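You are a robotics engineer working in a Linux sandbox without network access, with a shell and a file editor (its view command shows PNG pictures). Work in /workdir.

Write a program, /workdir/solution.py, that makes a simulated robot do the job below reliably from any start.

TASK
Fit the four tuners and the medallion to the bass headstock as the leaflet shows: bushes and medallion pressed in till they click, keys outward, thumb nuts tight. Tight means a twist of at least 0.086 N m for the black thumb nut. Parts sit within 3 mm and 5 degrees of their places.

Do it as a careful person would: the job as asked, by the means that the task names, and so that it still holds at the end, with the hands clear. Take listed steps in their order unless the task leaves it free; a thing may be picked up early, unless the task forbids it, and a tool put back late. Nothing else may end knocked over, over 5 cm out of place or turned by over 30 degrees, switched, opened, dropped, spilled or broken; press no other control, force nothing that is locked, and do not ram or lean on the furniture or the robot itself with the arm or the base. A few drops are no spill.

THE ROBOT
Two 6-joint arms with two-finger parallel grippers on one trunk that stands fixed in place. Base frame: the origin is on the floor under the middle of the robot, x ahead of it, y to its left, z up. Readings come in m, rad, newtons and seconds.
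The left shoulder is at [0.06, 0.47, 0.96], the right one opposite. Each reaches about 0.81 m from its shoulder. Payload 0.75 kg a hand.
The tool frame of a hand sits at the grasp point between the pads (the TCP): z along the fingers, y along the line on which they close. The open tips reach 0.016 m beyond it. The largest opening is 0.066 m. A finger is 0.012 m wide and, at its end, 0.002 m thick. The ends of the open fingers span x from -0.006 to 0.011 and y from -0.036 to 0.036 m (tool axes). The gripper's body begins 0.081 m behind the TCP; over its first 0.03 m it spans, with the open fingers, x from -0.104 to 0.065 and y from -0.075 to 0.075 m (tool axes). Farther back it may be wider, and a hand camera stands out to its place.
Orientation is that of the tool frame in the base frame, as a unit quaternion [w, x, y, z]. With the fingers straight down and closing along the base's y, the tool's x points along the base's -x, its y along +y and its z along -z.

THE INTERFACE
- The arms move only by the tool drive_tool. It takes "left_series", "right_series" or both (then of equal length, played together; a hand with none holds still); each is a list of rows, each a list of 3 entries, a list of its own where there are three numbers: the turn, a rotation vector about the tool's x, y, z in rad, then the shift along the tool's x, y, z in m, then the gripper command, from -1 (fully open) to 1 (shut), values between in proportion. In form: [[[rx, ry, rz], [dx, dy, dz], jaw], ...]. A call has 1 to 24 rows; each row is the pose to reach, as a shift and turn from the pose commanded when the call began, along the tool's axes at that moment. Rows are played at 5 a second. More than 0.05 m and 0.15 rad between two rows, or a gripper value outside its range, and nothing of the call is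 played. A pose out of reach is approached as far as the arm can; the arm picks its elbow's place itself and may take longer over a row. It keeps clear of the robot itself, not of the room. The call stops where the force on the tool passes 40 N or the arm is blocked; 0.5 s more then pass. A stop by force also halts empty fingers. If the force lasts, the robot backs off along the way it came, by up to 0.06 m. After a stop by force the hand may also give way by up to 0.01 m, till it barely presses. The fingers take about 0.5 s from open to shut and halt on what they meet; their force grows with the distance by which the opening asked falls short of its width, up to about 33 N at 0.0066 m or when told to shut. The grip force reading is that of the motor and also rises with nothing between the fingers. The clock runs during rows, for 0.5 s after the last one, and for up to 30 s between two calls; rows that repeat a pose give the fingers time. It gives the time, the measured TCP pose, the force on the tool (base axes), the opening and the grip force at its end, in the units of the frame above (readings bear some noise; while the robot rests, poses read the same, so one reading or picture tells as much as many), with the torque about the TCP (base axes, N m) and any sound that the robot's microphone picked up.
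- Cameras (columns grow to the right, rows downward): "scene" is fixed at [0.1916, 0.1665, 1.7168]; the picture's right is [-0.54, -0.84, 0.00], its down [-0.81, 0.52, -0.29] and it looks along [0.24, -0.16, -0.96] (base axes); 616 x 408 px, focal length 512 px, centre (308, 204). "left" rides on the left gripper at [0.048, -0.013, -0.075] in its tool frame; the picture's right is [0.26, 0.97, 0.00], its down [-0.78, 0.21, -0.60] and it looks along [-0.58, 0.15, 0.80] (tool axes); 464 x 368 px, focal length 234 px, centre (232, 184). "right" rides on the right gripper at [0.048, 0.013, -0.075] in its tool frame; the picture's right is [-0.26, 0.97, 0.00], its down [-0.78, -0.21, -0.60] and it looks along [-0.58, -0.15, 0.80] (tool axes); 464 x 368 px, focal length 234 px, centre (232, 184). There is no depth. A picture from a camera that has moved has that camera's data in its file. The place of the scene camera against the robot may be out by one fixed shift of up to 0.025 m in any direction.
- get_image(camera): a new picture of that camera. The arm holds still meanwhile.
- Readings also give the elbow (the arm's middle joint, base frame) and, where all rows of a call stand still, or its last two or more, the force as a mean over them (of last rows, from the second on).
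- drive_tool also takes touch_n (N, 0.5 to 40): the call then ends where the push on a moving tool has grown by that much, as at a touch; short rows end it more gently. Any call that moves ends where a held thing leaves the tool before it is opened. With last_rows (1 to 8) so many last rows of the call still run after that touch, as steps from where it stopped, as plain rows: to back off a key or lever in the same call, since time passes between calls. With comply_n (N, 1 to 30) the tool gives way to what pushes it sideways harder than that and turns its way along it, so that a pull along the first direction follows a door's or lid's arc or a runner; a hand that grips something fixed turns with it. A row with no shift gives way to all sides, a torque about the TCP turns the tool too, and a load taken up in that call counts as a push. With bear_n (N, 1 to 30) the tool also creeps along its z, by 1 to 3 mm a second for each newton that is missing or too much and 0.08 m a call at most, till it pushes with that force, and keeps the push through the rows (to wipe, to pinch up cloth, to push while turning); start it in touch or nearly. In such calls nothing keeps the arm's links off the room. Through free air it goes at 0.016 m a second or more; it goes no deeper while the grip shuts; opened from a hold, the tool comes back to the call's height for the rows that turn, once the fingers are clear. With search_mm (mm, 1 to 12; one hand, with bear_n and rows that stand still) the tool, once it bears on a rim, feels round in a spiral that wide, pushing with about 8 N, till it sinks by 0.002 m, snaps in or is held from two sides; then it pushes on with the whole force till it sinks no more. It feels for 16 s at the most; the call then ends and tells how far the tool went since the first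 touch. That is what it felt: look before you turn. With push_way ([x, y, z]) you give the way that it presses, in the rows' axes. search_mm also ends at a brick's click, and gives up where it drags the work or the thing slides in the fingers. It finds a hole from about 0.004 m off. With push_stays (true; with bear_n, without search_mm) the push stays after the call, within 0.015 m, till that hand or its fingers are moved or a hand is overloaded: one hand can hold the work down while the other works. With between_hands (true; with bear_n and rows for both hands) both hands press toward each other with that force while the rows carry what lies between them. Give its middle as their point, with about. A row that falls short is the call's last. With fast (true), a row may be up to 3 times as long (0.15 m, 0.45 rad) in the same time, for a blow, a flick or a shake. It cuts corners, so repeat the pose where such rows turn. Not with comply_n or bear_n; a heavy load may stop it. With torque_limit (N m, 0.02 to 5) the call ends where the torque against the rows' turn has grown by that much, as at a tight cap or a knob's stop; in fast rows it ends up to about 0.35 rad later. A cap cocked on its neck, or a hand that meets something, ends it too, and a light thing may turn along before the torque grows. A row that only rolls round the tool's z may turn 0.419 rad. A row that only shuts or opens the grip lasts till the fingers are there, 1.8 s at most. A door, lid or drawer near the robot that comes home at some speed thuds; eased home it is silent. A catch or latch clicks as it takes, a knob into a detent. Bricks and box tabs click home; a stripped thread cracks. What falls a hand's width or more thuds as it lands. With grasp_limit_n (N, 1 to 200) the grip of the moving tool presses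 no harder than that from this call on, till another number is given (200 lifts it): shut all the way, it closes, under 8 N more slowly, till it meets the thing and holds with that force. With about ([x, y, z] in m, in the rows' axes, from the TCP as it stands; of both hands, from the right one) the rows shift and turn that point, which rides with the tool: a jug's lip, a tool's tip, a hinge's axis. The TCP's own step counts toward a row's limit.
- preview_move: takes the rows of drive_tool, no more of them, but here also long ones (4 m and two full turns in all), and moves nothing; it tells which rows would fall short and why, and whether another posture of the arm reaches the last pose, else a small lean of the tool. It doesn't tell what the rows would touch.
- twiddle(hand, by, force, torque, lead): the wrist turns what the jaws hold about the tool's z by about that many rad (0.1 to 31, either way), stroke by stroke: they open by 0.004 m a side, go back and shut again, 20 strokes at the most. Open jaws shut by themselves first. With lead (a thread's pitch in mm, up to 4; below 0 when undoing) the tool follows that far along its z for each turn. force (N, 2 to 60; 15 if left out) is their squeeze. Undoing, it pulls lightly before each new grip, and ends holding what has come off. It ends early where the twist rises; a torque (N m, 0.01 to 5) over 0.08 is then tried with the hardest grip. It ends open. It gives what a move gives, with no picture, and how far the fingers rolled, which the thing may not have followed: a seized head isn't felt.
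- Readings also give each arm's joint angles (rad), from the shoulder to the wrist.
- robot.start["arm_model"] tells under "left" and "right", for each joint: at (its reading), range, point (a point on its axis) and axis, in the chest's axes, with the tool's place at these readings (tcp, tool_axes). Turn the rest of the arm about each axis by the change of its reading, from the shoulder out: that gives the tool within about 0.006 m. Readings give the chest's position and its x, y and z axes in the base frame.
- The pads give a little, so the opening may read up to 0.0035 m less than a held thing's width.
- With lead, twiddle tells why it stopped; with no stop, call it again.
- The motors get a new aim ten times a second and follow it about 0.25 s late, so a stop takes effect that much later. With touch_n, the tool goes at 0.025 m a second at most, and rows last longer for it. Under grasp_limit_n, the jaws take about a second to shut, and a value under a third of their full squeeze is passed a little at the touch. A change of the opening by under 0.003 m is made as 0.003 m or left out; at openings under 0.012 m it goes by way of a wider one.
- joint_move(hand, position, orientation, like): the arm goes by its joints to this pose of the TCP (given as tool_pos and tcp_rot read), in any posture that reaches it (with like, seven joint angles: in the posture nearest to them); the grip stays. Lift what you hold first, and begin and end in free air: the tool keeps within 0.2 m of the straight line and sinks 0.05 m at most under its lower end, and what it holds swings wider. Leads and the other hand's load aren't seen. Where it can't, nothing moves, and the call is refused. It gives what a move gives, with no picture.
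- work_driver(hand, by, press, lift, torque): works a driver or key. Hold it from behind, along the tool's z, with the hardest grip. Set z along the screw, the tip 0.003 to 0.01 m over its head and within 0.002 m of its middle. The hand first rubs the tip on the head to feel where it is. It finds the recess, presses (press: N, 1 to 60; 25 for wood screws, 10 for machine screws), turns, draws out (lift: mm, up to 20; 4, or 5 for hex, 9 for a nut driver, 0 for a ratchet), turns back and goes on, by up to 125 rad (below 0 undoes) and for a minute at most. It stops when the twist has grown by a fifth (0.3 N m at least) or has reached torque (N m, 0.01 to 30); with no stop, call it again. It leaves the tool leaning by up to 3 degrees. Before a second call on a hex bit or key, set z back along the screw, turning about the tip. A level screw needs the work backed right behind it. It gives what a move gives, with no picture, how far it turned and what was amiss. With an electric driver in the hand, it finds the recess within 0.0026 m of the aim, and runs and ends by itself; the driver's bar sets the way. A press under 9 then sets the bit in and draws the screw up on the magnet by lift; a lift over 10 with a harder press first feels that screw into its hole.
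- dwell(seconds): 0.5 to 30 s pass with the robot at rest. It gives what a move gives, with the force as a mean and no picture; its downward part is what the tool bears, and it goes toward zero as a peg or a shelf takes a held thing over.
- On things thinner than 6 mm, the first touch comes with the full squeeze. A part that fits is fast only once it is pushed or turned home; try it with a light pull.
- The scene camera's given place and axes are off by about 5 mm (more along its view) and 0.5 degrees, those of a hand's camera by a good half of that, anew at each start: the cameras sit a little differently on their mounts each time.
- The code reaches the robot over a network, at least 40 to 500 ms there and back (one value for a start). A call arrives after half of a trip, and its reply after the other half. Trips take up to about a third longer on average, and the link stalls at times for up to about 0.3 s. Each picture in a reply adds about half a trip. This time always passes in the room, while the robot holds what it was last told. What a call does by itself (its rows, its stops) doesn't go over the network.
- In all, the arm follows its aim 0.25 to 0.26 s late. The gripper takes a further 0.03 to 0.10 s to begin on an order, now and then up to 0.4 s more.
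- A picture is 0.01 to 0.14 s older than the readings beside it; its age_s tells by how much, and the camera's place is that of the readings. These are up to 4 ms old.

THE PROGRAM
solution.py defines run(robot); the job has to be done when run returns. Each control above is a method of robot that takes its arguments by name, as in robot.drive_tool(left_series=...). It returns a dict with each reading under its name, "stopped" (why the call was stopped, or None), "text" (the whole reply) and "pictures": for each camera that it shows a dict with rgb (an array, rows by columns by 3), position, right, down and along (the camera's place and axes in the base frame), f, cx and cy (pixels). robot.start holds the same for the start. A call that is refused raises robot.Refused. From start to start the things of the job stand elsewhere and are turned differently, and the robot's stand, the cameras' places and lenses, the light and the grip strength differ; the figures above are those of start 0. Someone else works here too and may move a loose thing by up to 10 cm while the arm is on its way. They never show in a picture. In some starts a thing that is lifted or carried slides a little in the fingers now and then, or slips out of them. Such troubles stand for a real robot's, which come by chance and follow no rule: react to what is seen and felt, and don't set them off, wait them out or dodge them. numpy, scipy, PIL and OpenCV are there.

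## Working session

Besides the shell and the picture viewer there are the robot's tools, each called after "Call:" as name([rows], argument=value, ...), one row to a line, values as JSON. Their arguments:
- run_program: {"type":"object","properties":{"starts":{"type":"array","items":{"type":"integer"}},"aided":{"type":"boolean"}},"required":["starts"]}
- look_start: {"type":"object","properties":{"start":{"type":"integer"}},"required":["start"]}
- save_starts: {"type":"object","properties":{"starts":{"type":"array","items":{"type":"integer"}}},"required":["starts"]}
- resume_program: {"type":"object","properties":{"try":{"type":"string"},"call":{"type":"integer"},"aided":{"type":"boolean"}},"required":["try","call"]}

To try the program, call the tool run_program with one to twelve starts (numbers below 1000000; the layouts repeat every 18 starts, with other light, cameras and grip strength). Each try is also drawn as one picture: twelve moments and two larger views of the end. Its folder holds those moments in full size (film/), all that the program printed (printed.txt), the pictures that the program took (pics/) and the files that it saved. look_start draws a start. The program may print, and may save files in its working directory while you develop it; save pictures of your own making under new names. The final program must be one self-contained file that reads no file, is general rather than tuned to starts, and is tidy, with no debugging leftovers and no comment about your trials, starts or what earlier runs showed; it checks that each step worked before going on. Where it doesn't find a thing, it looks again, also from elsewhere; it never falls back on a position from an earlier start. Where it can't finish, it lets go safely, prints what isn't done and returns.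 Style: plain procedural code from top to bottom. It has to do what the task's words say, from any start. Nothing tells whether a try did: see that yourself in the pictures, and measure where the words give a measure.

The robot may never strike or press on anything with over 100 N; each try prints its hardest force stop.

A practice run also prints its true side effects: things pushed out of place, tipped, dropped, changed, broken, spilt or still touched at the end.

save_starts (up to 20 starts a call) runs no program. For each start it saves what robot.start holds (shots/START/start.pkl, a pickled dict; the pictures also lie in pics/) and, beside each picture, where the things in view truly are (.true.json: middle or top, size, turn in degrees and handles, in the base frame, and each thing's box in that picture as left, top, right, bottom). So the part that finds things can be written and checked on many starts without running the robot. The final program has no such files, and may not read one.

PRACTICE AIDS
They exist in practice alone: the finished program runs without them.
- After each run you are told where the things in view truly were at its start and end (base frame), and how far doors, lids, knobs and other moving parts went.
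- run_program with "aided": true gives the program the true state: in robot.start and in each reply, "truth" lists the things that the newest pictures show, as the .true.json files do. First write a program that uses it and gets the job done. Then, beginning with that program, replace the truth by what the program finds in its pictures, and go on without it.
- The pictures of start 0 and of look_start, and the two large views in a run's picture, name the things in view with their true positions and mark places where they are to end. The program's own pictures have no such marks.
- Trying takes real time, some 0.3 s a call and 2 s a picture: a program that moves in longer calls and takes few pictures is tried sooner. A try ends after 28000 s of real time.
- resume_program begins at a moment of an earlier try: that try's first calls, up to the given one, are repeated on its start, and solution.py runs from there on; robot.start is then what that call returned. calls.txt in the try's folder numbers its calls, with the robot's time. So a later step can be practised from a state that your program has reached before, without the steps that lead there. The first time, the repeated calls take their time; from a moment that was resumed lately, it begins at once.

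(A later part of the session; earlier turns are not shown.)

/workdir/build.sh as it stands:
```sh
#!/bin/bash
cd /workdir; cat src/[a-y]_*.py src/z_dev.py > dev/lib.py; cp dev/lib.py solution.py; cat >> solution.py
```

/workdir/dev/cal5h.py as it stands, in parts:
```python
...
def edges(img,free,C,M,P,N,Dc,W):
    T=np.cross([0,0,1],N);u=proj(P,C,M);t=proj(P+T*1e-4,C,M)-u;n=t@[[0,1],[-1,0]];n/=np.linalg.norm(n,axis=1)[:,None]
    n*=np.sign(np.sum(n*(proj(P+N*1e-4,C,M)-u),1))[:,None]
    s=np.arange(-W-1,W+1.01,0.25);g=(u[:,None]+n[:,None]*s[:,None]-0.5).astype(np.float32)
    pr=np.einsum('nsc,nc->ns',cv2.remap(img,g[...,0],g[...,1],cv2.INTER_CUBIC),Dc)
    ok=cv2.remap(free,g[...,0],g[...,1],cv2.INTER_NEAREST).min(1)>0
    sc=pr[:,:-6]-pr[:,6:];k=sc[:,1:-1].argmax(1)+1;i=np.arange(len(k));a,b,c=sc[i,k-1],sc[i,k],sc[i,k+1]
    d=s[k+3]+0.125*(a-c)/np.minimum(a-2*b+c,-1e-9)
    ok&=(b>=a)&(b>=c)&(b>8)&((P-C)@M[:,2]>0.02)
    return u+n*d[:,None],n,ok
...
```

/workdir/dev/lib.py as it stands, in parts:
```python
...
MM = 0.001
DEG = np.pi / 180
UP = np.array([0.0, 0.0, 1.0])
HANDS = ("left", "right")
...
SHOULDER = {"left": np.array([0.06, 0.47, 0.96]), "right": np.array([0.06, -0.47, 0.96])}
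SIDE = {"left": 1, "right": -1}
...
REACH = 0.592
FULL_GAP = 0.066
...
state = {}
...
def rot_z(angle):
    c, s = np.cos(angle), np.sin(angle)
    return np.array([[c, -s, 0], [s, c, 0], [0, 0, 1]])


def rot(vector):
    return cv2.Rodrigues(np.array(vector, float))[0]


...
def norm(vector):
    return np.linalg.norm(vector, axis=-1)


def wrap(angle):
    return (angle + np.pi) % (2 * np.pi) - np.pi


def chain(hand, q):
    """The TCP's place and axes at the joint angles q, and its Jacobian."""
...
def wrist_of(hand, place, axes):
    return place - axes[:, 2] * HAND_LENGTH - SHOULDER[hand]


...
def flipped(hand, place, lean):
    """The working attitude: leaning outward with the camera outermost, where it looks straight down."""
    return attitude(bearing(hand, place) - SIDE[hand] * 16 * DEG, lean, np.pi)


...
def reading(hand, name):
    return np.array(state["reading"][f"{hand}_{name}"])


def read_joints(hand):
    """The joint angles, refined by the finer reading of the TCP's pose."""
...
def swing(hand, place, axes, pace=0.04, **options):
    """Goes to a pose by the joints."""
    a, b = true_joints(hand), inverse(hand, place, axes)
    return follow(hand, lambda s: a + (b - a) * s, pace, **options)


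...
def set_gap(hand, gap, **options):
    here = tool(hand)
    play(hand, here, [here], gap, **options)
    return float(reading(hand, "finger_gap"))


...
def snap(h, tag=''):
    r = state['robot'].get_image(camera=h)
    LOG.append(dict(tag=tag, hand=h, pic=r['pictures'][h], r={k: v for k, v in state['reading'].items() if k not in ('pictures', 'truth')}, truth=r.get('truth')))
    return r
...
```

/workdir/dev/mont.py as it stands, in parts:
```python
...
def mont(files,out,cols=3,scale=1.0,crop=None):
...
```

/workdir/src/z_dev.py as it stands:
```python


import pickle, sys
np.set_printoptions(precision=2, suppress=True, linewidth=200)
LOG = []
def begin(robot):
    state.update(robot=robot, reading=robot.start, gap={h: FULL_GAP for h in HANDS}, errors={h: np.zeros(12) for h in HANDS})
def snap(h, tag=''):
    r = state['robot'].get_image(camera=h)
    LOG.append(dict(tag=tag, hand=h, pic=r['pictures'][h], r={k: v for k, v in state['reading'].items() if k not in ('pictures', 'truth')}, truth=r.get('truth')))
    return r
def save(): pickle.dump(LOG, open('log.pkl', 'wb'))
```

View /workdir/v/m.png

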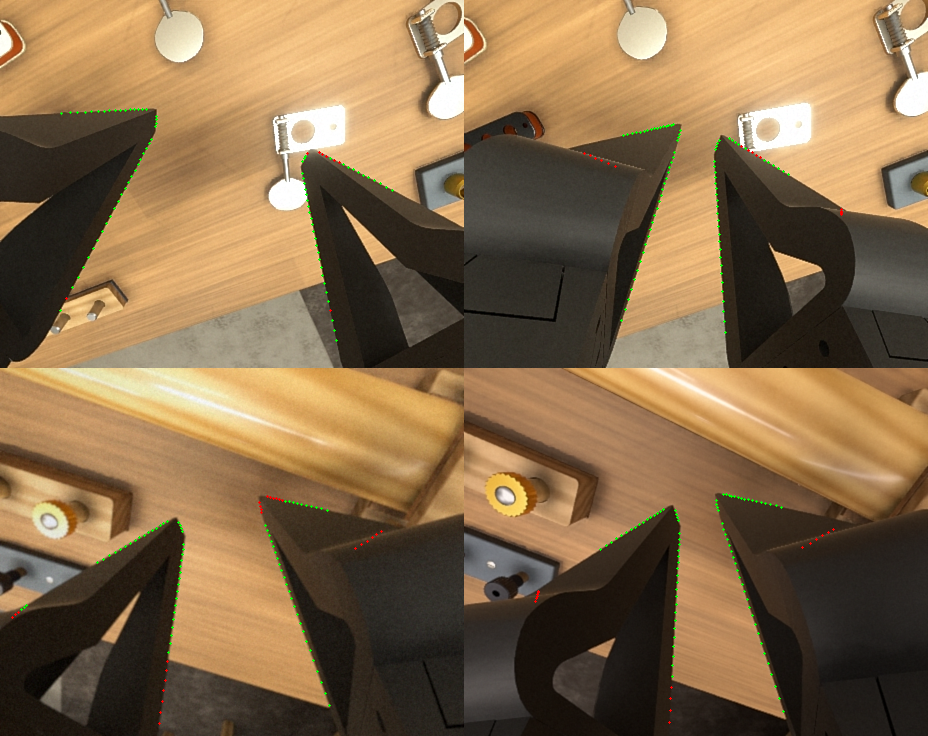

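```bash
cd /workdir/src; cat > c_see.py <<'E'


# ---------------------------------------------------------------- shapes
# A shape is a list of edge points, each with its outward normal, its tangent and the colour
# in which the inside exceeds the outside. A thing's pose is x, y, z and its turn about the vertical.

BRIGHT = np.array([0.4, 0.5, 0.1])
DARK = -BRIGHT
BLUISH = np.array([-0.6, 0.0, 1.0])
ANY = np.zeros(3)


def curve(points, tangents, z, tint):
    """A level outline in mm, running anticlockwise round its inside."""
    tangents = np.c_[tangents / norm(tangents)[:, None], np.zeros(len(points))]
    points = np.c_[points, np.full(len(points), z)] * MM
    return np.stack([points, np.cross(tangents, UP), tangents, np.tile(tint, (len(points), 1))], 1)


def ring(radius, tint, centre=(0, 0), z=0, count=32):
    angles = np.arange(count) * 2 * np.pi / count
    spokes = np.c_[np.cos(angles), np.sin(angles)]
    return curve(centre + spokes * radius, spokes[:, ::-1] * [-1, 1] * radius, z, tint)


def line(a, b, tint, z=0, count=12):
    return curve(np.linspace(a, b, count), np.tile(np.subtract(b, a), (count, 1)), z, tint)


def smooth_outline(points, tint):
    lengths = np.r_[0, np.cumsum(norm(np.diff(points, axis=0)))]
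    spline, along = CubicSpline(lengths, points), np.arange(2, lengths[-1] - 2, 3)
    return curve(spline(along), spline(along, 1), 0, tint)


def placed(shape, origin, axes):
    result = shape.copy()
    result[:, :3] = shape[:, :3] @ axes.T
    result[:, 0] += origin
    return result


def posed(shape, pose):
    return placed(shape, pose[:3], rot_z(pose[3]))


def spot_on(pose, x, y, z=0):
    """The place of a thing's point, given in mm along its own axes."""
    return pose[:3] + rot_z(pose[3]) @ [x, y, z] * MM


HOLES = np.array([[21, 25], [21, -45], [-21, 45], [-21, -25]])
HOLE_RADIUS = 8.85
MEDALLION_HOLE = np.array([0, -87])
HEAD_OUTLINE = smooth_outline([
    (-21, -104.2), (-22.7, -93.9), (-26.5, -86.5), (-33.8, -80.1), (-38.7, -72.5), (-41.1, -62.5), (-41.9, -50),
    (-42.4, -25), (-42.6, 0), (-42.6, 30), (-42.9, 50), (-43, 60), (-42.3, 68.8), (-39.7, 76.2), (-34.5, 80.8),
    (-26.3, 82.5), (-15.1, 80.7), (-3.7, 80.2), (6.2, 81.8), (16.2, 83.6), (27.5, 82.4), (34.4, 79.8), (39.6, 74.9),
    (42.1, 68.7), (43.1, 60), (42.9, 50), (42.6, 30), (42.6, 0), (42.6, -25), (42.3, -50), (41.6, -62.5),
    (38.9, -72.8), (33.2, -81), (26.4, -87), (22.6, -94), (20.9, -104.2)], BRIGHT)
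BARE_HEAD = np.concatenate([HEAD_OUTLINE, ring(2.8, DARK, MEDALLION_HOLE, count=12)]
                           + [ring(HOLE_RADIUS, DARK, hole) for hole in HOLES])

FINGER_EDGES = [((8.8, 3.38, 13.18), (14.98, 16.34, -16.9), 20),
                ((-2.61, 0.39, 11.63), (-24.25, 6.45, -46.97), 28),
                ((5.8, 0.04, 15.9), (1.26, 0.03, 15.7), 4)]
FINGER_BODIES = [[(8.2, 0, 16), (8.2, 2.2, 16), (-1.2, 0, 16), (-28, 7.5, -57), (20, 5.4, -38), (19.5, 25.8, -39),
                  (20, 34, -57), (20, 7, -57)],
                 [(x, y, z) for y in (6, 24.5) for x, z in ((20, -37), (26, -42), (29.6, -47.5), (29.5, -53), (20, -72))]]


def finger_shape(gap):
    rows = []
    for side in (1, -1):
        for a, b, count in FINGER_EDGES:
            for point in np.linspace(a, b, count):
                rows.append([(point + [0, gap / 2 / MM, 0]) * MM, point - [3, 4, -15], np.subtract(b, a), DARK]
                            * np.array([[1, side, 1]] * 3 + [[1, 1, 1]]))
    rows = np.array(rows)
    rows[:, 1:3] /= norm(rows[:, 1:3])[..., None]
    return rows


# ---------------------------------------------------------------- pictures

def mount(hand):
    """The place and axes of a hand's camera in the tool frame."""
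    errors = state["errors"][hand]
    along = np.array([-0.5766, 0.1545 * SIDE[hand], 0.8023])
    right = np.cross(along, UP) / norm(along[:2])
    return ([0.048, -0.0128 * SIDE[hand], -0.075] + errors[6:9],
            rot(errors[9:]) @ np.array([right, np.cross(along, right), along]).T)


def take(hand):
    picture = state["robot"].get_image(camera=hand)["pictures"][hand]
    return {"hand": hand, "q": read_joints(hand), "gap": float(reading(hand, "finger_gap")), "slack": np.zeros(6),
            "rgb": cv2.GaussianBlur(np.asarray(picture["rgb"], np.float32), (0, 0), 0.7),
            "f": picture["f"], "centre": np.array([picture["cx"], picture["cy"]]) - 0.5}


def shot_chain(shot):
    return chain(shot["hand"], shot["q"] + state["errors"][shot["hand"]][:6] + shot["slack"])


def camera(shot):
    place, axes, _ = shot_chain(shot)
    offset, turn = mount(shot["hand"])
    return place + axes @ offset, axes @ turn


def project(shot, eye, points):
    seen = (points - eye[0]) @ eye[1]
    return seen[..., :2] / np.maximum(seen[..., 2:], 0.004) * shot["f"] + shot["centre"]


def on_level(shot, pixels, z):
    """Where the rays through some pixels meet the height z."""
    origin, axes = camera(shot)
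    rays = np.c_[(pixels - shot["centre"]) / shot["f"], np.ones(len(pixels))] @ axes.T
    return origin + rays * (z - origin[2]) / np.minimum(rays[:, 2:], -0.05)


def sample(image, pixels, how=cv2.INTER_LINEAR):
    return cv2.remap(image, pixels.astype(np.float32), None, how)


def clear_view(shot):
    """A mask of the pixels that the fingers leave free."""
    free = np.ones(shot["rgb"].shape[:2], np.uint8)
    for side in (1, -1):
        for body in FINGER_BODIES:
            corners = (np.array(body) * MM + [0, shot["gap"] / 2, 0]) * [1, side, 1]
            pixels = project(shot, mount(shot["hand"]), corners)
            cv2.fillConvexPoly(free, cv2.convexHull(pixels.round().astype(np.int32)), 0)
    return cv2.erode(free, np.ones((5, 5), np.uint8), borderValue=0)


def outline_pixels(shot, eye, shape):
    """A shape's points in a picture, with their outward normals there."""
    pixels = project(shot, eye, shape[:, 0])
    across = (project(shot, eye, shape[:, 0] + shape[:, 2] * 1e-4) - pixels)[:, ::-1] * [1, -1]
    outward = project(shot, eye, shape[:, 0] + shape[:, 1] * 1e-4) - pixels
    return pixels, across * (np.sign(np.sum(across * outward, 1)) / (norm(across) + 1e-12))[:, None]


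def trace(shot, eye, shape, reach, free):
    """Seeks each point's edge within reach pixels: gives the points found, their pixels and their normals."""
    pixels, normals = outline_pixels(shot, eye, shape)
    steps = np.arange(-reach - 1, reach + 1.01, 0.25)
    grid = pixels[:, None] + normals[:, None] * steps[:, None]
    colours = sample(shot["rgb"], grid, cv2.INTER_CUBIC)
    drop = colours[:, :-6] - colours[:, 6:]
    tints = shape[:, 3]
    strength = np.where(tints.any(1)[:, None], np.einsum("nsc,nc->ns", drop, tints), norm(drop) * 0.6)
    peak = strength[:, 1:-1].argmax(1) + 1
    before, best, after = (strength[np.arange(len(peak)), peak + k] for k in (-1, 0, 1))
    shift = steps[peak + 3] + 0.125 * (before - after) / np.minimum(before - 2 * best + after, -1e-9)
    found = (best >= before) & (best >= after) & (best > 6) & sample(free, grid, cv2.INTER_NEAREST).all(1)
    return found, (pixels + normals * shift[:, None])[found], normals[found]


def misfit(shot, eye, points, pixels, normals):
    """How far points lie off their edges, in pixels, and how that grows as they shift."""
    seen = (points - eye[0]) @ eye[1]
    slope = np.c_[normals, -np.sum(normals * seen[:, :2], 1) / seen[:, 2]] * shot["f"] / seen[:, 2:]
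    return np.sum((project(shot, eye, points) - pixels) * normals, 1), slope @ eye[1].T


def about(origin, points, slope):
    """How the misfit grows as the points shift together and turn about origin."""
    return np.c_[slope, np.cross(points - origin, slope)]


def trust(miss):
    """Weights that leave stray edges out of a fit."""
    scale = max(0.3, 2 * np.median(abs(miss))) if len(miss) else 1
    return 4 / (1 + (miss / scale)**2)
E
cat > d_cal.py <<'E'


# ---------------------------------------------------------------- calibration

def calibrate_mount(hand, shots):
    """Finds how the camera sits on the hand from the outline of the fingers."""
    errors = state["errors"][hand]
    errors[6:] = 0
    first = shots[0]
    shape, eye = finger_shape(first["gap"]), mount(hand)
    normals = outline_pixels(first, eye, shape)[1] * 3
    shifts = np.mgrid[-11:12, -10:11, -14:15].reshape(3, -1).T * MM
    pixels = project(first, eye, shape[:, 0] - shifts[:, None])
    light = np.log(first["rgb"] @ BRIGHT + 10)
    contrast = sample(light, pixels + normals) - sample(light, pixels - normals)
    errors[6:9] = shifts[np.clip(contrast, 0, 0.9).sum(1).argmax()]
    doubt = np.repeat([0.005, 0.005], 3)**-2.0
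    inside = cv2.erode(np.ones(light.shape, np.uint8), np.ones((5, 5)), borderValue=0)
    for reach in (7, 5, 3, 2, 2):
        matrix, pull, eye = np.diag(doubt), doubt * errors[6:], mount(hand)
        for shot in shots:
            shape = finger_shape(shot["gap"])
            found, pixels, normals = trace(shot, eye, shape, reach, inside)
            miss, slope = misfit(shot, eye, shape[found, 0], pixels, normals)
            rows = -about(eye[0], shape[found, 0], slope)
            matrix += rows.T * trust(miss) @ rows
            pull += rows.T * trust(miss) @ miss
        errors[6:] -= np.linalg.solve(matrix, pull)


def dark_spots(shot):
    """The centres and radii, in pixels, of round dark spots on a light ground."""
    grey = shot["rgb"][..., :2].mean(2)
    ground = cv2.morphologyEx(grey, cv2.MORPH_CLOSE, np.ones((41, 41), np.uint8))
    spots = []
    for level in (0.62, 0.72, 0.52, 0.8):
        for contour in cv2.findContours((grey < level * ground).astype(np.uint8), cv2.RETR_LIST, cv2.CHAIN_APPROX_NONE)[0]:
            if 18 <= len(contour) <= 160 and cv2.contourArea(contour, True) < 0:
                (x, y), (narrow, wide), _ = cv2.fitEllipse(contour)
                is_round = narrow > 0.5 * wide and abs(cv2.contourArea(contour) / (np.pi * narrow * wide / 4) - 1) < 0.04
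                if is_round and all(np.hypot(x - a, y - b) > r for a, b, r in spots):
                    spots.append((x, y, wide / 2))
    return np.array(spots).reshape(-1, 3)


def spot_head(shot):
    """Finds the headstock by the pattern of its four holes: gives its pose and the holes' pixels, or None."""
    spots, eye = dark_spots(shot), camera(shot)
    flat = (on_level(shot, spots[:, :2], eye[0][2] - 1) - eye[0])[:, :2] @ [1, 1j]
    pattern = HOLES @ [1, 1j] * MM
    best, best_cost = None, np.inf
    for i, j in np.argwhere(~np.eye(len(spots), dtype=bool)):
        factor, middle = (flat[i] - flat[j]) / (pattern[1] - pattern[2]), (flat[i] + flat[j]) / 2
        drop = 1 / abs(factor)
        gaps = abs((middle + factor * pattern)[:, None] - flat) * drop
        if gaps.min(1).max() > 7 * MM:
            continue
        pose = np.r_[eye[0] + drop * np.array([middle.real, middle.imag, -1]), np.angle(factor)]
        holes = spots[gaps.argmin(1)]
        depths = (np.array([spot_on(pose, *hole) for hole in HOLES]) - eye[0]) @ eye[1][:, 2]
        if abs(holes[:, 2] * depths / shot["f"] / MM / HOLE_RADIUS - 1.03).max() > 0.3:
            continue
        probes = np.array([[spot_on(pose, x, y) for x in range(-12, 13, 4)] for y in (0, -100, 100)])
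        face, neck, beyond = np.median(sample(shot["rgb"], project(shot, eye, probes)), 1)
        cost = gaps.min(1).max() / MM + (norm(neck - face) - norm(beyond - face)) / 10
        if cost < best_cost:
            best, best_cost = (pose, holes[:, :2]), cost
    return best


def adjust(shots):
    """Fits the joints' errors and the headstock's pose to all that the shots show of the headstock."""
    head = state["head"]
    doubt = np.r_[np.tile([1, 1, 1, 3, 3, 3], 2) * DEG, 1, 1, 1, 1]**-2.0
    slack_doubt = (np.repeat([0.05, 0.15], 3) * DEG)**-2.0
    for _ in range(4):
        matrix = np.diag(doubt)
        pull = doubt * np.r_[state["errors"]["left"][:6], state["errors"]["right"][:6], np.zeros(4)]
        own_fits = []
        for shot in shots:
            marks, pixels, normals = shot["marks"]
            points = head[:3] + marks @ rot_z(head[3]).T
            place, _, jacobian = shot_chain(shot)
            miss, slope = misfit(shot, camera(shot), points, pixels, normals)
            weights = trust(miss)
            own = -about(place, points, slope) @ jacobian
            rows = np.c_[own * (shot["hand"] == "left"), own * (shot["hand"] == "right"),
                         about(head[:3], points, slope)[:, [0, 1, 2, 5]]]
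            own_matrix = own.T * weights @ own + np.diag(slack_doubt)
            link = own.T * weights @ rows
            own_step = np.linalg.solve(own_matrix, own.T * weights @ miss + slack_doubt * shot["slack"])
            own_link = np.linalg.solve(own_matrix, link)
            matrix += rows.T * weights @ rows - link.T @ own_link
            pull += rows.T * weights @ miss - link.T @ own_step
            own_fits.append((own_step, own_link))
            shot["miss"] = miss
        step = -np.linalg.solve(matrix, pull)
        state["errors"]["left"][:6] += step[:6]
        state["errors"]["right"][:6] += step[6:12]
        head += step[12:]
        for shot, (own_step, own_link) in zip(shots, own_fits):
            shot["slack"] -= own_step + own_link @ step


def mark_holes(shot):
    """Notes where a shot shows the four holes; tells whether it does."""
    sighting = spot_head(shot)
    if sighting is None:
        return False
    pose, pixels = sighting
    head = state.setdefault("head", pose)
    if norm(pose[:3] - head[:3]) > 0.08:
        return False
    if abs(wrap(pose[3] - head[3])) > np.pi / 2:
        pixels = pixels[::-1]
    shot["marks"] = (np.repeat(np.c_[HOLES * MM, np.zeros(4)], 2, 0), np.repeat(pixels, 2, 0), np.tile(np.eye(2), (4, 1)))
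    return True


def calibrate_arms(shots):
    for reach in (8, 4, 2, 2):
        for shot in shots:
            found, pixels, normals = trace(shot, camera(shot), posed(BARE_HEAD, state["head"]), reach, clear_view(shot))
            shot["marks"] = (BARE_HEAD[found, 0], pixels, normals)
        adjust(shots)
E
cd /workdir; ./build.sh </dev/null; cd dev; cat > t1.py <<'E'
from lib import *
from mont import mont
import time
def mkshot(h,r,pic):
    state['reading']=r
    return {"hand": h, "q": read_joints(h), "gap": float(reading(h, "finger_gap")), "slack": np.zeros(6),"rgb": cv2.GaussianBlur(np.asarray(pic["rgb"], np.float32), (0, 0), 0.7),"f": pic["f"], "centre": np.array([pic["cx"], pic["cy"]]) - 0.5}
if __name__=='__main__':
  for run in('007_start0','007_start1','007_start8'):
    state.clear();state.update(errors={h:np.zeros(12) for h in HANDS})
    L=[e for e in pickle.load(open(f'../runs/{run}/log.pkl','rb')) if e['kind']=='pic' and e['cam']!='scene']
    S=[mkshot(e['cam'],e['r'],e['pic']) for e in L];t=time.time()
    for h in HANDS: calibrate_mount(h,[s for s in S if s['hand']==h][8:12])
    print('mount',time.time()-t)
    ok=[]
    for s in S:
        if mark_holes(s): ok.append(s);adjust(ok)
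    print(''.join('1' if 'marks' in s else '0' for s in S),time.time()-t)
    calibrate_arms(S);print(time.time()-t,state['head']*1e3,np.median(abs(np.concatenate([s['miss'] for s in S]))))
    for h in HANDS: e=state['errors'][h];print(h,e[:6]/DEG,e[6:9]/MM,e[9:]/DEG)
    if run=='007_start0':
        ims=[]
        for k in(0,2,4,11):
            e=pickle.load(open('../runs/008_start0/log.pkl','rb'))[k];s=mkshot(e['hand'],e['r'],e['pic']);im=e['pic']['rgb'][...,::-1].copy()
            cv2.drawContours(im,cv2.findContours(clear_view(s),cv2.RETR_LIST,1)[0],-1,(0,255,0));ims.append(im)
        mont(ims,'/workdir/v/m.png',2)
E
python3 t1.py
```

```text
mount 0.28003764152526855
00110000000000001001000011000000000000110 0.7451276779174805
1.1596055030822754 [532.34  64.17 783.05  -4.38] 0.20435930176748335
left [-1.56 -0.03  0.81  4.37 -1.94 -0.59] [-1.21 -0.31 -0.76] [-0.28 -0.11  0.03]
right [-0.35 -0.08  0.21  0.89  0.83  2.52] [-0.1   4.48  2.85] [0.02 0.03 0.02]
mount 0.23509693145751953
00110000000000001001000001000010000000110 0.6879537105560303
1.1126129627227783 [ 538.62   75.3   791.76 3169.42] 0.2767677712911899
left [ 2.42 -1.57  1.15 -2.31  1.09 -4.35] [-3.07  1.09  8.06] [ 0.03 -0.05  0.07]
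right [ 0.22 -0.99  0.8   2.27 -3.56 -1.59] [-0.01 -0.11 -0.02] [ 0.22  0.03 -0.01]
mount 0.2520925998687744
00110000000000001001110001000000000000101 0.7349088191986084
1.1488823890686035 [531.25  67.85 788.08  11.07] 0.20306217911835397
left [-0.1  -0.41  0.17  1.86  1.49  0.57] [ 0.05  1.03 -0.64] [-0.31 -0.17  0.08]
right [ 1.15 -0.44  0.44 -1.75 -1.39 -1.27] [-2.58 -1.54  4.98] [ 0.21 -0.13  0.09]
```

View /workdir/v/m.png

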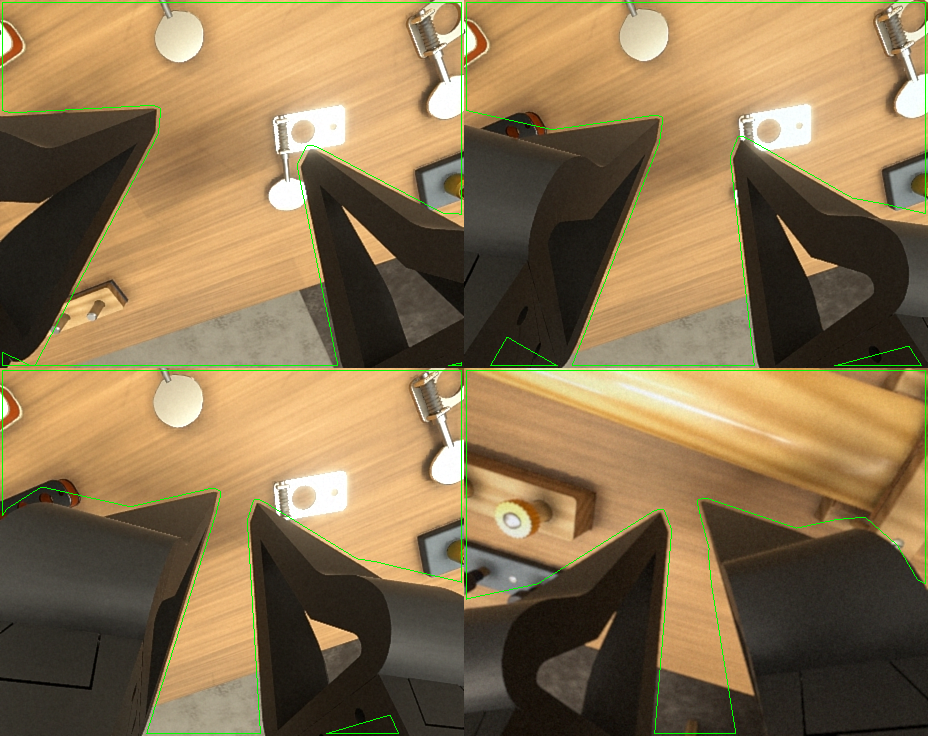

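```bash
cd /workdir/src; sed -i 's/(29.5, -53), (20, -72))/(29.5, -53), (15, -75))/' c_see.py; cat > e_survey.py <<'E'


# ---------------------------------------------------------------- looking round

def reaching(hand, place, least=0.0, point=np.zeros(3)):
    """The working attitude with the least lean that brings a point of the tool to a place."""
    for lean in np.arange(least, 50 * DEG, DEG):
        axes = flipped(hand, place, lean)
        if norm(wrist_of(hand, place - axes @ point, axes)) <= REACH:
            break
    return axes


def sight_point(hand, distance):
    """The point of the tool frame that the camera sees at some distance, just beyond the fingertips."""
    offset, turn = mount(hand)
    return offset + turn @ [0, -0.37, 0.93] * distance


def look_at(hand, target, distance, lean=15 * DEG, turn=0.0):
    point = sight_point(hand, distance)
    for extra in np.arange(0, 40 * DEG, DEG):
        axes = flipped(hand, target, lean + extra) @ rot_z(SIDE[hand] * turn)
        if norm(wrist_of(hand, target - axes @ point, axes)) <= REACH:
            break
    swing(hand, target - axes @ point, axes, rest=1)
    return take(hand)


def park(hand):
    """Moves a hand up and aside, out of the other's way."""
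    place = SHOULDER[hand] + [0.34, -0.14 * SIDE[hand], 0.02]
    swing(hand, place, flipped(hand, place, 10 * DEG), rest=1)


def find_headstock():
    """Finds the headstock and calibrates both arms on it; tells whether that worked."""
    for hand in HANDS:
        park(hand)
    shots, marked = [], []
    for place in ([0.43, 0.12, 0.98], [0.46, 0.1, 0.94], [0.4, -0.02, 0.97], [0.46, 0.26, 0.97], [0.32, 0.12, 0.97]):
        swing("left", np.array(place), flipped("left", place, 28 * DEG), rest=1)
        shots.append(take("left"))
        if mark_holes(shots[-1]):
            marked.append(shots[-1])
            break
    else:
        return False
    views = {"left": [(0.22, 20, 0), (0.18, 40, 0), (0.17, 10, 60), (0.17, 5, 130), (0.17, 0, 0), (0.15, 25, 0), (0.15, 10, 0)],
             "right": [(0.24, 25, 0), (0.2, 40, 0), (0.19, 10, 60), (0.22, 0, 0), (0.16, 15, 0), (0.16, 32, 0)]}
    for hand in HANDS:
        own = [look_at(hand, spot_on(state["head"], 0, -10), distance, lean * DEG, turn * DEG)
               for distance, lean, turn in views[hand]]
        set_gap(hand, 22 * MM)
        calibrate_mount(hand, own[::-1] + [take(hand)])
        set_gap(hand, FULL_GAP)
        park(hand)
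        shots += own
        marked += [shot for shot in own if mark_holes(shot)]
        adjust(marked)
    head = state["head"]
    fits = [sum(agreement(shot, posed(BARE_HEAD, head + [0, 0, 0, turn])) for shot in marked) for turn in (0, np.pi)]
    head[3] = wrap(head[3] + np.pi * np.argmax(fits))
    calibrate_arms(shots)
    state["shots"] = shots
    return True


def agreement(shot, shape):
    """The share of a placed shape's points in view at which the shot shows an edge."""
    eye, free = camera(shot), clear_view(shot)
    found, pixels, normals = trace(shot, eye, shape, 3, free)
    hits = np.sum(abs(misfit(shot, eye, shape[found, 0], pixels, normals)[0]) < 1)
    in_view = sample(free, project(shot, eye, shape[None, :, 0]), cv2.INTER_NEAREST).sum()
    return hits / max(in_view, 0.4 * len(shape))
E
cat > z_dev.py <<'E'


import pickle, sys
np.set_printoptions(precision=2, suppress=True, linewidth=200)
LOG = []
class Counted:
    def __init__(s, robot): s.robot = robot; s.n = 0; s.truth = None; s.Refused = robot.Refused
    def __getattr__(s, name):
        def call(**k):
            r = getattr(s.robot, name)(**k); s.n += 1
            if name == 'get_image': s.truth = r.get('truth'); s.raw = r['pictures'][k['camera']]['rgb']
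            return r
        return call
def begin(robot):
    state.update(robot=Counted(robot), reading=robot.start, gap={h: FULL_GAP for h in HANDS}, errors={h: np.zeros(12) for h in HANDS})
_take = take
TAG = ['']
def take(hand):
    s = _take(hand); r = state['robot']
    LOG.append({**s, 'rgb': np.array(r.raw, np.uint8), 'n': r.n, 'truth': r.truth, 'tag': TAG[0]})
    return s
def keep(): return {k: v for k, v in state.items() if k not in ('robot', 'reading', 'shots')}
def save(): pickle.dump((keep(), LOG), open('log.pkl', 'wb'))
def checkpoint(name):
    state['reading'] = state['robot'].dwell(seconds=0.5)
    pickle.dump(keep(), open(f'ck_{state["robot"].n}.pkl', 'wb')); print('CHECKPOINT', name, state['robot'].n)
def restore(robot, run, n):
    begin(robot); state.update(pickle.load(open(f'/workdir/runs/{run}/ck_{n}.pkl', 'rb'))); state['robot'].n = n
def load(run):
    import glob
    a = run.split(':'); st, L = pickle.load(open(sorted(glob.glob(f'/workdir/runs/{int(a[0]):03d}_*' + ('t' + a[1] if a[1:] else '')))[0] + '/log.pkl', 'rb'))
    state.clear(); state.update(st)
    for s in L: s['raw'] = s['rgb']; s['rgb'] = cv2.GaussianBlur(s['rgb'].astype(np.float32), (0, 0), 0.7)
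    return L
E
cd ..; ./build.sh <<'E'
def run(robot):
    begin(robot)
    try:
        ok=find_headstock();S=state['shots']
        print(ok,(state['head']*1e3).round(1),np.array([np.median(abs(s['miss'])) for s in S]))
        checkpoint('cal')
        h='left';TAG[0]='over'
        for p in([0.58,0.32],[0.44,0.3],[0.58,0.18],[0.44,0.14],[0.37,0.05]): look_at(h,np.r_[p,0.745],0.24,25*DEG)
        TAG[0]='bush'
        for y,l in((0.03,22),(0.08,10),(0.13,10),(0.18,3)): look_at(h,np.r_[0.361,y,0.764],0.125,l*DEG)
        park(h);h='right';TAG[0]='over'
        for p in([0.4,-0.2],[0.4,-0.05]): look_at(h,np.r_[p,0.76],0.24,25*DEG)
        for t,p,l in(('med',[0.361,-0.02,0.762],20),('nut',[0.361,-0.12,0.776],5),('nut',[0.361,-0.22,0.776],20),('post',[0.441,-0.231,0.792],28),('post',[0.441,-0.123,0.792],15)):
            TAG[0]=t;look_at(h,np.array(p),0.135,l*DEG)
        park(h)
    finally: save()
E
```

```text
(no output)
```

Call:
run_program(starts=[0,1,2,4,8,10], aided=true)

```text
start 0: the program ran to its end; ended at 82 s after 73 calls; force stops 0; side effects: none; picture: runs/010_start0/film.png
truly, at the start (base frame, m): tuner plate middle [0.455, 0.162, 0.746], turned -78.0 degrees; geared string post middle [0.441, -0.069, 0.769], turned -90.0 degrees; tuner plate middle [0.424, 0.283, 0.746], turned -104.0 degrees; geared string post middle [0.441, -0.123, 0.769], turned -90.0 degrees; tuner plate middle [0.574, 0.18, 0.746], turned -75.0 degrees; geared string post middle [0.441, -0.177, 0.769], turned -90.0 degrees; tuner plate middle [0.565, 0.317, 0.746], turned -90.0 degrees; geared string post middle [0.441, -0.231, 0.769], turned -90.0 degrees; brass bush middle [0.361, 0.18, 0.757], turned -90.0 degrees; black thumb nut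 middle [0.361, -0.07, 0.766], turned -90.0 degrees; brass bush middle [0.371, 0.113, 0.757], turned -92.0 degrees; black thumb nut middle [0.361, -0.12, 0.766], turned -90.0 degrees; brass bush middle [0.35, 0.067, 0.757], turned -94.0 degrees; black thumb nut middle [0.361, -0.17, 0.766], turned -90.0 degrees; brass bush middle [0.361, 0.03, 0.757], turned -90.0 degrees; black thumb nut middle [0.361, -0.22, 0.766], turned -90.0 degrees
truly, at the end (base frame, m): tuner plate middle [0.455, 0.162, 0.746], turned -78.0 degrees; geared string post middle [0.441, -0.069, 0.769], turned -90.0 degrees; tuner plate middle [0.424, 0.283, 0.746], turned -104.0 degrees; geared string post middle [0.441, -0.123, 0.769], turned -90.0 degrees; tuner plate middle [0.574, 0.18, 0.746], turned -75.0 degrees; geared string post middle [0.441, -0.177, 0.769], turned -90.0 degrees; tuner plate middle [0.565, 0.317, 0.746], turned -90.0 degrees; geared string post middle [0.441, -0.231, 0.769], turned -90.0 degrees; brass bush middle [0.361, 0.18, 0.757], turned -90.0 degrees; black thumb nut middle [0.361, -0.07, 0.766], turned -90.0 degrees; brass bush middle [0.371, 0.113, 0.757], turned -92.0 degrees; black thumb nut middle [0.361, -0.12, 0.766], turned -90.0 degrees; brass bush middle [0.35, 0.067, 0.757], turned -94.0 degrees; black thumb nut middle [0.361, -0.17, 0.766], turned -90.0 degrees; brass bush middle [0.361, 0.03, 0.757], turned -90.0 degrees; black thumb nut middle [0.361, -0.22, 0.766], turned -90.0 degrees
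True [534.1  61.4 783.  -27.4] [0.13 0.1  0.57 0.16 0.18 0.17 0.17 0.17 0.25 0.21 0.19 0.3  0.16 0.19]
CHECKPOINT cal 39

start 1: the program ran to its end; ended at 88 s after 75 calls; force stops 0; side effects: none; picture: runs/010_start1/film.png
truly, at the start (base frame, m): tuner plate middle [0.461, 0.142, 0.746], turned -88.0 degrees; geared string post middle [0.441, -0.069, 0.769], turned -90.0 degrees; tuner plate middle [0.433, 0.295, 0.746], turned -68.0 degrees; geared string post middle [0.441, -0.123, 0.769], turned -90.0 degrees; tuner plate middle [0.568, 0.176, 0.746], turned -80.0 degrees; geared string post middle [0.441, -0.177, 0.769], turned -90.0 degrees; tuner plate middle [0.571, 0.329, 0.746], turned -76.0 degrees; geared string post middle [0.441, -0.231, 0.769], turned -90.0 degrees; brass bush middle [0.361, 0.18, 0.757], turned -91.0 degrees; black thumb nut middle [0.361, -0.07, 0.766], turned -90.0 degrees; brass bush middle [0.361, 0.13, 0.757], turned -90.0 degrees; black thumb nut middle [0.361, -0.12, 0.766], turned -90.0 degrees; brass bush middle [0.35, 0.097, 0.757], turned -88.0 degrees; black thumb nut middle [0.361, -0.17, 0.766], turned -90.0 degrees; brass bush middle [0.361, 0.03, 0.757], turned -90.0 degrees; black thumb nut middle [0.361, -0.22, 0.766], turned -90.0 degrees
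truly, at the end (base frame, m): tuner plate middle [0.461, 0.142, 0.746], turned -88.0 degrees; tuner plate middle [0.433, 0.295, 0.746], turned -68.0 degrees; tuner plate middle [0.568, 0.176, 0.746], turned -80.0 degrees; tuner plate middle [0.571, 0.329, 0.746], turned -76.0 degrees; geared string post middle [0.441, -0.231, 0.769], turned -90.0 degrees; brass bush middle [0.361, 0.18, 0.757], turned -91.0 degrees; black thumb nut middle [0.361, -0.07, 0.766], turned -90.0 degrees; brass bush middle [0.361, 0.13, 0.757], turned -90.0 degrees; black thumb nut middle [0.361, -0.12, 0.766], turned -90.0 degrees; brass bush middle [0.35, 0.097, 0.757], turned -88.0 degrees; black thumb nut middle [0.361, -0.17, 0.766], turned -90.0 degrees; black thumb nut middle [0.361, -0.22, 0.766], turned -90.0 degrees; red jumper middle [0.461, 0.484, 0.748], turned -78.0 degrees; black wound coil middle [0.527, 0.478, 0.746], turned -94.0 degrees; cream wound coil middle [0.587, 0.478, 0.746], turned -87.0 degrees; tuner leaflet middle [0.726, 0.055, 0.873], turned -90.0 degrees
True [536.7  72.4 785.7  18.3] [0.31 0.26 0.37 0.25 0.25 0.19 0.23 0.17 0.25 0.12 0.13 0.08 0.15 0.13 0.28]
CHECKPOINT cal 41

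start 2: the program ran to its end; ended at 104 s after 73 calls; force stops 0; side effects: none; picture: runs/010_start2/film.png
truly, at the start (base frame, m): tuner plate middle [0.46, 0.117, 0.746], turned -120.0 degrees; geared string post middle [0.441, -0.069, 0.769], turned -90.0 degrees; tuner plate middle [0.453, 0.282, 0.746], turned -59.0 degrees; geared string post middle [0.441, -0.123, 0.769], turned -90.0 degrees; tuner plate middle [0.574, 0.203, 0.746], turned -89.0 degrees; geared string post middle [0.441, -0.177, 0.769], turned -90.0 degrees; tuner plate middle [0.614, 0.334, 0.746], turned -62.0 degrees; geared string post middle [0.441, -0.231, 0.769], turned -90.0 degrees; brass bush middle [0.361, 0.18, 0.757], turned -90.0 degrees; black thumb nut middle [0.361, -0.07, 0.766], turned -90.0 degrees; brass bush middle [0.354, 0.115, 0.757], turned -93.0 degrees; black thumb nut middle [0.361, -0.12, 0.766], turned -90.0 degrees; brass bush middle [0.361, 0.08, 0.757], turned -90.0 degrees; black thumb nut middle [0.361, -0.17, 0.766], turned -90.0 degrees; brass bush middle [0.361, 0.03, 0.757], turned -90.0 degrees; black thumb nut middle [0.361, -0.22, 0.766], turned -90.0 degrees
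truly, at the end (base frame, m): tuner plate middle [0.46, 0.117, 0.746], turned -120.0 degrees; geared string post middle [0.441, -0.069, 0.769], turned -90.0 degrees; tuner plate middle [0.453, 0.282, 0.746], turned -59.0 degrees; geared string post middle [0.441, -0.123, 0.769], turned -90.0 degrees; tuner plate middle [0.574, 0.203, 0.746], turned -89.0 degrees; geared string post middle [0.441, -0.177, 0.769], turned -90.0 degrees; tuner plate middle [0.614, 0.334, 0.746], turned -62.0 degrees; geared string post middle [0.441, -0.231, 0.769], turned -90.0 degrees; brass bush middle [0.361, 0.18, 0.757], turned -90.0 degrees; black thumb nut middle [0.361, -0.07, 0.766], turned -90.0 degrees; brass bush middle [0.354, 0.115, 0.757], turned -93.0 degrees; black thumb nut middle [0.361, -0.12, 0.766], turned -90.0 degrees; brass bush middle [0.361, 0.08, 0.757], turned -90.0 degrees; black thumb nut middle [0.361, -0.17, 0.766], turned -90.0 degrees; brass bush middle [0.361, 0.03, 0.757], turned -90.0 degrees; black thumb nut middle [0.361, -0.22, 0.766], turned -90.0 degrees
True [538.2  58.4 784.9 -12. ] [0.27 0.24 0.14 0.16 0.13 0.16 0.15 0.19 0.14 0.15 0.13 0.12 0.17 0.23]
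CHECKPOINT cal 39

start 4: the program ran to its end; ended at 89 s after 73 calls; force stops 0; side effects: none; picture: runs/010_start4/film.png
truly, at the start (base frame, m): tuner plate middle [0.46, 0.17, 0.746], turned -61.0 degrees; geared string post middle [0.441, -0.069, 0.769], turned -90.0 degrees; tuner plate middle [0.473, 0.305, 0.746], turned -94.0 degrees; geared string post middle [0.441, -0.123, 0.769], turned -90.0 degrees; tuner plate middle [0.576, 0.202, 0.746], turned -76.0 degrees; geared string post middle [0.441, -0.177, 0.769], turned -90.0 degrees; tuner plate middle [0.614, 0.349, 0.746], turned -57.0 degrees; geared string post middle [0.441, -0.231, 0.769], turned -90.0 degrees; brass bush middle [0.349, 0.189, 0.757], turned -89.0 degrees; black thumb nut middle [0.361, -0.07, 0.766], turned -90.0 degrees; brass bush middle [0.361, 0.13, 0.757], turned -90.0 degrees; black thumb nut middle [0.361, -0.12, 0.766], turned -90.0 degrees; brass bush middle [0.365, 0.096, 0.757], turned -93.0 degrees; black thumb nut middle [0.361, -0.17, 0.766], turned -90.0 degrees; brass bush middle [0.361, 0.03, 0.757], turned -90.0 degrees; black thumb nut middle [0.361, -0.22, 0.766], turned -90.0 degrees
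truly, at the end (base frame, m): tuner plate middle [0.46, 0.17, 0.746], turned -61.0 degrees; tuner plate middle [0.473, 0.305, 0.746], turned -94.0 degrees; tuner plate middle [0.576, 0.202, 0.746], turned -76.0 degrees; tuner plate middle [0.614, 0.349, 0.746], turned -57.0 degrees; geared string post middle [0.441, -0.231, 0.769], turned -90.0 degrees; brass bush middle [0.349, 0.189, 0.757], turned -89.0 degrees; black thumb nut middle [0.361, -0.07, 0.766], turned -90.0 degrees; brass bush middle [0.361, 0.13, 0.757], turned -90.0 degrees; black thumb nut middle [0.361, -0.12, 0.766], turned -90.0 degrees; brass bush middle [0.365, 0.096, 0.757], turned -93.0 degrees; black thumb nut middle [0.361, -0.17, 0.766], turned -90.0 degrees; brass bush middle [0.361, 0.03, 0.757], turned -90.0 degrees; black thumb nut middle [0.361, -0.22, 0.766], turned -90.0 degrees; round blue medallion middle [0.361, -0.02, 0.757], turned -90.0 degrees; black wound coil middle [0.527, 0.478, 0.746], turned -94.0 degrees; cream wound coil middle [0.587, 0.478, 0.746], turned -87.0 degrees
True [535.8  60.3 783.1 -35.7] [0.18 0.12 0.67 0.14 0.13 0.14 0.19 0.16 0.14 0.12 0.11 0.12 0.14 0.17]
CHECKPOINT cal 39

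start 8: the program ran to its end; ended at 82 s after 75 calls; force stops 0; side effects: none; picture: runs/010_start8/film.png
truly, at the start (base frame, m): tuner plate middle [0.454, 0.121, 0.746], turned -86.0 degrees; geared string post middle [0.441, -0.069, 0.769], turned -90.0 degrees; tuner plate middle [0.47, 0.325, 0.746], turned -85.0 degrees; geared string post middle [0.441, -0.123, 0.769], turned -90.0 degrees; tuner plate middle [0.569, 0.184, 0.746], turned -78.0 degrees; geared string post middle [0.441, -0.177, 0.769], turned -90.0 degrees; tuner plate middle [0.58, 0.338, 0.746], turned -94.0 degrees; geared string post middle [0.441, -0.231, 0.769], turned -90.0 degrees; brass bush middle [0.361, 0.18, 0.757], turned -90.0 degrees; black thumb nut middle [0.361, -0.07, 0.766], turned -90.0 degrees; brass bush middle [0.36, 0.115, 0.757], turned -75.0 degrees; black thumb nut middle [0.361, -0.12, 0.766], turned -90.0 degrees; brass bush middle [0.361, 0.08, 0.757], turned -90.0 degrees; black thumb nut middle [0.361, -0.17, 0.766], turned -90.0 degrees; brass bush middle [0.355, 0.015, 0.757], turned -95.0 degrees; black thumb nut middle [0.361, -0.22, 0.766], turned -90.0 degrees
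truly, at the end (base frame, m): tuner plate middle [0.454, 0.121, 0.746], turned -86.0 degrees; geared string post middle [0.441, -0.069, 0.769], turned -90.0 degrees; tuner plate middle [0.47, 0.325, 0.746], turned -85.0 degrees; geared string post middle [0.441, -0.123, 0.769], turned -90.0 degrees; tuner plate middle [0.569, 0.184, 0.746], turned -78.0 degrees; geared string post middle [0.441, -0.177, 0.769], turned -90.0 degrees; tuner plate middle [0.58, 0.338, 0.746], turned -94.0 degrees; geared string post middle [0.441, -0.231, 0.769], turned -90.0 degrees; brass bush middle [0.361, 0.18, 0.757], turned -90.0 degrees; black thumb nut middle [0.361, -0.07, 0.766], turned -90.0 degrees; brass bush middle [0.36, 0.115, 0.757], turned -75.0 degrees; black thumb nut middle [0.361, -0.12, 0.766], turned -90.0 degrees; brass bush middle [0.361, 0.08, 0.757], turned -90.0 degrees; black thumb nut middle [0.361, -0.17, 0.766], turned -90.0 degrees; brass bush middle [0.355, 0.015, 0.757], turned -95.0 degrees; black thumb nut middle [0.361, -0.22, 0.766], turned -90.0 degrees
True [529.7  65.7 783.6   7.2] [0.2  0.18 0.19 0.16 0.12 0.13 0.13 0.14 0.15 0.15 0.13 0.11 0.15 0.12 0.18]
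CHECKPOINT cal 41

start 10: the program ran to its end; ended at 85 s after 73 calls; force stops 0; side effects: none; picture: runs/010_start10/film.png
truly, at the start (base frame, m): tuner plate middle [0.452, 0.125, 0.746], turned -86.0 degrees; geared string post middle [0.441, -0.069, 0.769], turned -90.0 degrees; tuner plate middle [0.443, 0.311, 0.746], turned -107.0 degrees; geared string post middle [0.441, -0.123, 0.769], turned -90.0 degrees; tuner plate middle [0.557, 0.202, 0.746], turned -80.0 degrees; geared string post middle [0.441, -0.177, 0.769], turned -90.0 degrees; tuner plate middle [0.583, 0.346, 0.746], turned -77.0 degrees; geared string post middle [0.441, -0.231, 0.769], turned -90.0 degrees; brass bush middle [0.361, 0.18, 0.757], turned -90.0 degrees; black thumb nut middle [0.361, -0.07, 0.766], turned -90.0 degrees; brass bush middle [0.361, 0.129, 0.757], turned -86.0 degrees; black thumb nut middle [0.361, -0.12, 0.766], turned -90.0 degrees; brass bush middle [0.361, 0.08, 0.757], turned -90.0 degrees; black thumb nut middle [0.361, -0.17, 0.766], turned -90.0 degrees; brass bush middle [0.354, 0.045, 0.757], turned -94.0 degrees; black thumb nut middle [0.361, -0.22, 0.766], turned -90.0 degrees
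truly, at the end (base frame, m): tuner plate middle [0.452, 0.125, 0.746], turned -86.0 degrees; tuner plate middle [0.443, 0.311, 0.746], turned -107.0 degrees; tuner plate middle [0.557, 0.202, 0.746], turned -80.0 degrees; geared string post middle [0.441, -0.177, 0.769], turned -90.0 degrees; tuner plate middle [0.583, 0.346, 0.746], turned -77.0 degrees; geared string post middle [0.441, -0.231, 0.769], turned -90.0 degrees; brass bush middle [0.361, 0.18, 0.757], turned -90.0 degrees; black thumb nut middle [0.361, -0.07, 0.766], turned -90.0 degrees; brass bush middle [0.361, 0.129, 0.757], turned -86.0 degrees; black thumb nut middle [0.361, -0.12, 0.766], turned -90.0 degrees; brass bush middle [0.361, 0.08, 0.757], turned -90.0 degrees; black thumb nut middle [0.361, -0.17, 0.766], turned -90.0 degrees; brass bush middle [0.354, 0.045, 0.757], turned -94.0 degrees; black thumb nut middle [0.361, -0.22, 0.766], turned -90.0 degrees; round blue medallion middle [0.361, -0.02, 0.757], turned -90.0 degrees; black wound coil middle [0.527, 0.478, 0.746], turned -94.0 degrees
True [530.8  71.1 773.7 -38.7] [0.64 0.18 0.79 0.45 0.87 0.33 0.44 0.22 0.32 0.2  0.22 0.23 0.19 0.19]
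CHECKPOINT cal 39
```

```bash
cd /workdir/dev; cat > vis.py <<'E'
from lib import *
from mont import mont
def draw(s,shapes=(),scale=1,centre=None,half=60,eye=None):
    eye=camera(s) if eye is None else eye
    im=s['raw'][...,::-1];o=np.zeros(2)
    if centre is not None:
        c=project(s,eye,np.array(centre)) if len(centre)==3 else np.array(centre);o=(c-half).round();im=cv2.warpAffine(im,np.array([[1,0,-o[0]],[0,1,-o[1]]],float),(2*half,2*half))
    im=cv2.resize(im,None,fx=scale,fy=scale,interpolation=cv2.INTER_CUBIC if scale>1 else cv2.INTER_AREA)
    for k,sh in enumerate(shapes):
        for u in project(s,eye,sh[:,0] if sh.ndim==3 else sh):
            u=(u-o+0.5)*scale-0.5
            if abs(u).max()<5000: cv2.circle(im,(int(round(u[0])),int(round(u[1]))),1 if scale>1.9 else 0,[(0,255,0),(0,0,255),(255,0,255),(255,0,0)][k%4],-1)
    cv2.putText(im,f"{s['n']} {s['tag']}",(3,12),0,0.4,(0,255,0),1)
    return im
def out(ims,cols): mont(ims,'/workdir/v/m.png',cols)
E
python3 - <<'E'
from vis import *
L=load('10:10')
for h in HANDS: e=state['errors'][h];print(h,e[:6]/DEG,e[6:9]/MM,e[9:]/DEG)
for s in L[:16]: print(s['hand'],s['q']/DEG,s['slack']/DEG)
out([draw(s,[posed(BARE_HEAD,state['head'])],0.75) for s in L[:16]],4)
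E
```

```text
left [-0.45  0.47  1.26  2.   -2.05  6.83] [-2.01 -0.73  0.45] [-0.15  0.2  -0.25]
right [-0.98  1.02 -0.44  3.58 -0.08  3.08] [-0.57  1.41 -1.66] [ 0.25  0.14 -0.03]
left [ -40.18   13.04   92.06  -10.88   48.94 -155.91] [ 0.07 -0.12 -0.04  0.25  0.07  0.03]
left [ -37.15   33.11   72.37   -8.5    55.43 -156.83] [ 0.    0.03  0.    0.11 -0.1   0.1 ]
left [ -32.98   29.29  101.99  -52.29   19.31 -110.69] [-0.05 -0.34 -0.07 -0.09  0.15  0.08]
left [ -38.2    44.99   55.99   -2.96   68.62 -101.56] [ 0.06  0.07  0.02  0.08 -0.14 -0.05]
left [-39.24  55.06  38.2   -1.6   81.4  -32.62] [ 0.18  0.17  0.05 -0.24 -0.04  0.13]
left [ -39.95   55.15   38.88   -1.23   82.11 -162.57] [ 0.13  0.03  0.04  0.07  0.22 -0.91]
left [ -37.23   36.73   84.    -13.53   37.15 -151.62] [-0.42  0.13 -0.01 -0.21 -0.09  0.75]
left [ -39.09   44.54   60.64   -3.19   64.01 -161.55] [ 0.02  0.04  0.01  0.02 -0.08 -0.12]
left [ -39.09   44.69   60.37   -3.2    64.22 -161.55] [0. 0. 0. 0. 0. 0.]
right [ 43.63  52.    38.28  12.05  60.53 155.55] [-0.01 -0.04  0.    0.02  0.29 -0.03]
right [ 42.84  48.87  59.87  23.62  36.51 143.64] [ 0.02  0.03  0.01  0.08 -0.11  0.13]
right [44.1  55.99 37.19 12.96 55.89 95.38] [-0.01 -0.    0.   -0.05  0.02 -0.02]
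right [ 43.97  55.62  38.23  12.99  58.03 154.57] [ 0.02 -0.02 -0.    0.07  0.11 -0.03]
right [ 44.49  59.38  36.31  13.51  53.   154.64] [-0.01  0.   -0.01 -0.04 -0.13 -0.02]
right [ 44.72  60.24  36.8   13.71  51.16 154.57] [-0.01  0.03 -0.   -0.07 -0.18 -0.02]
right [ 44.72  60.68  37.03  13.71  50.83 154.61] [0. 0. 0. 0. 0. 0.]
```

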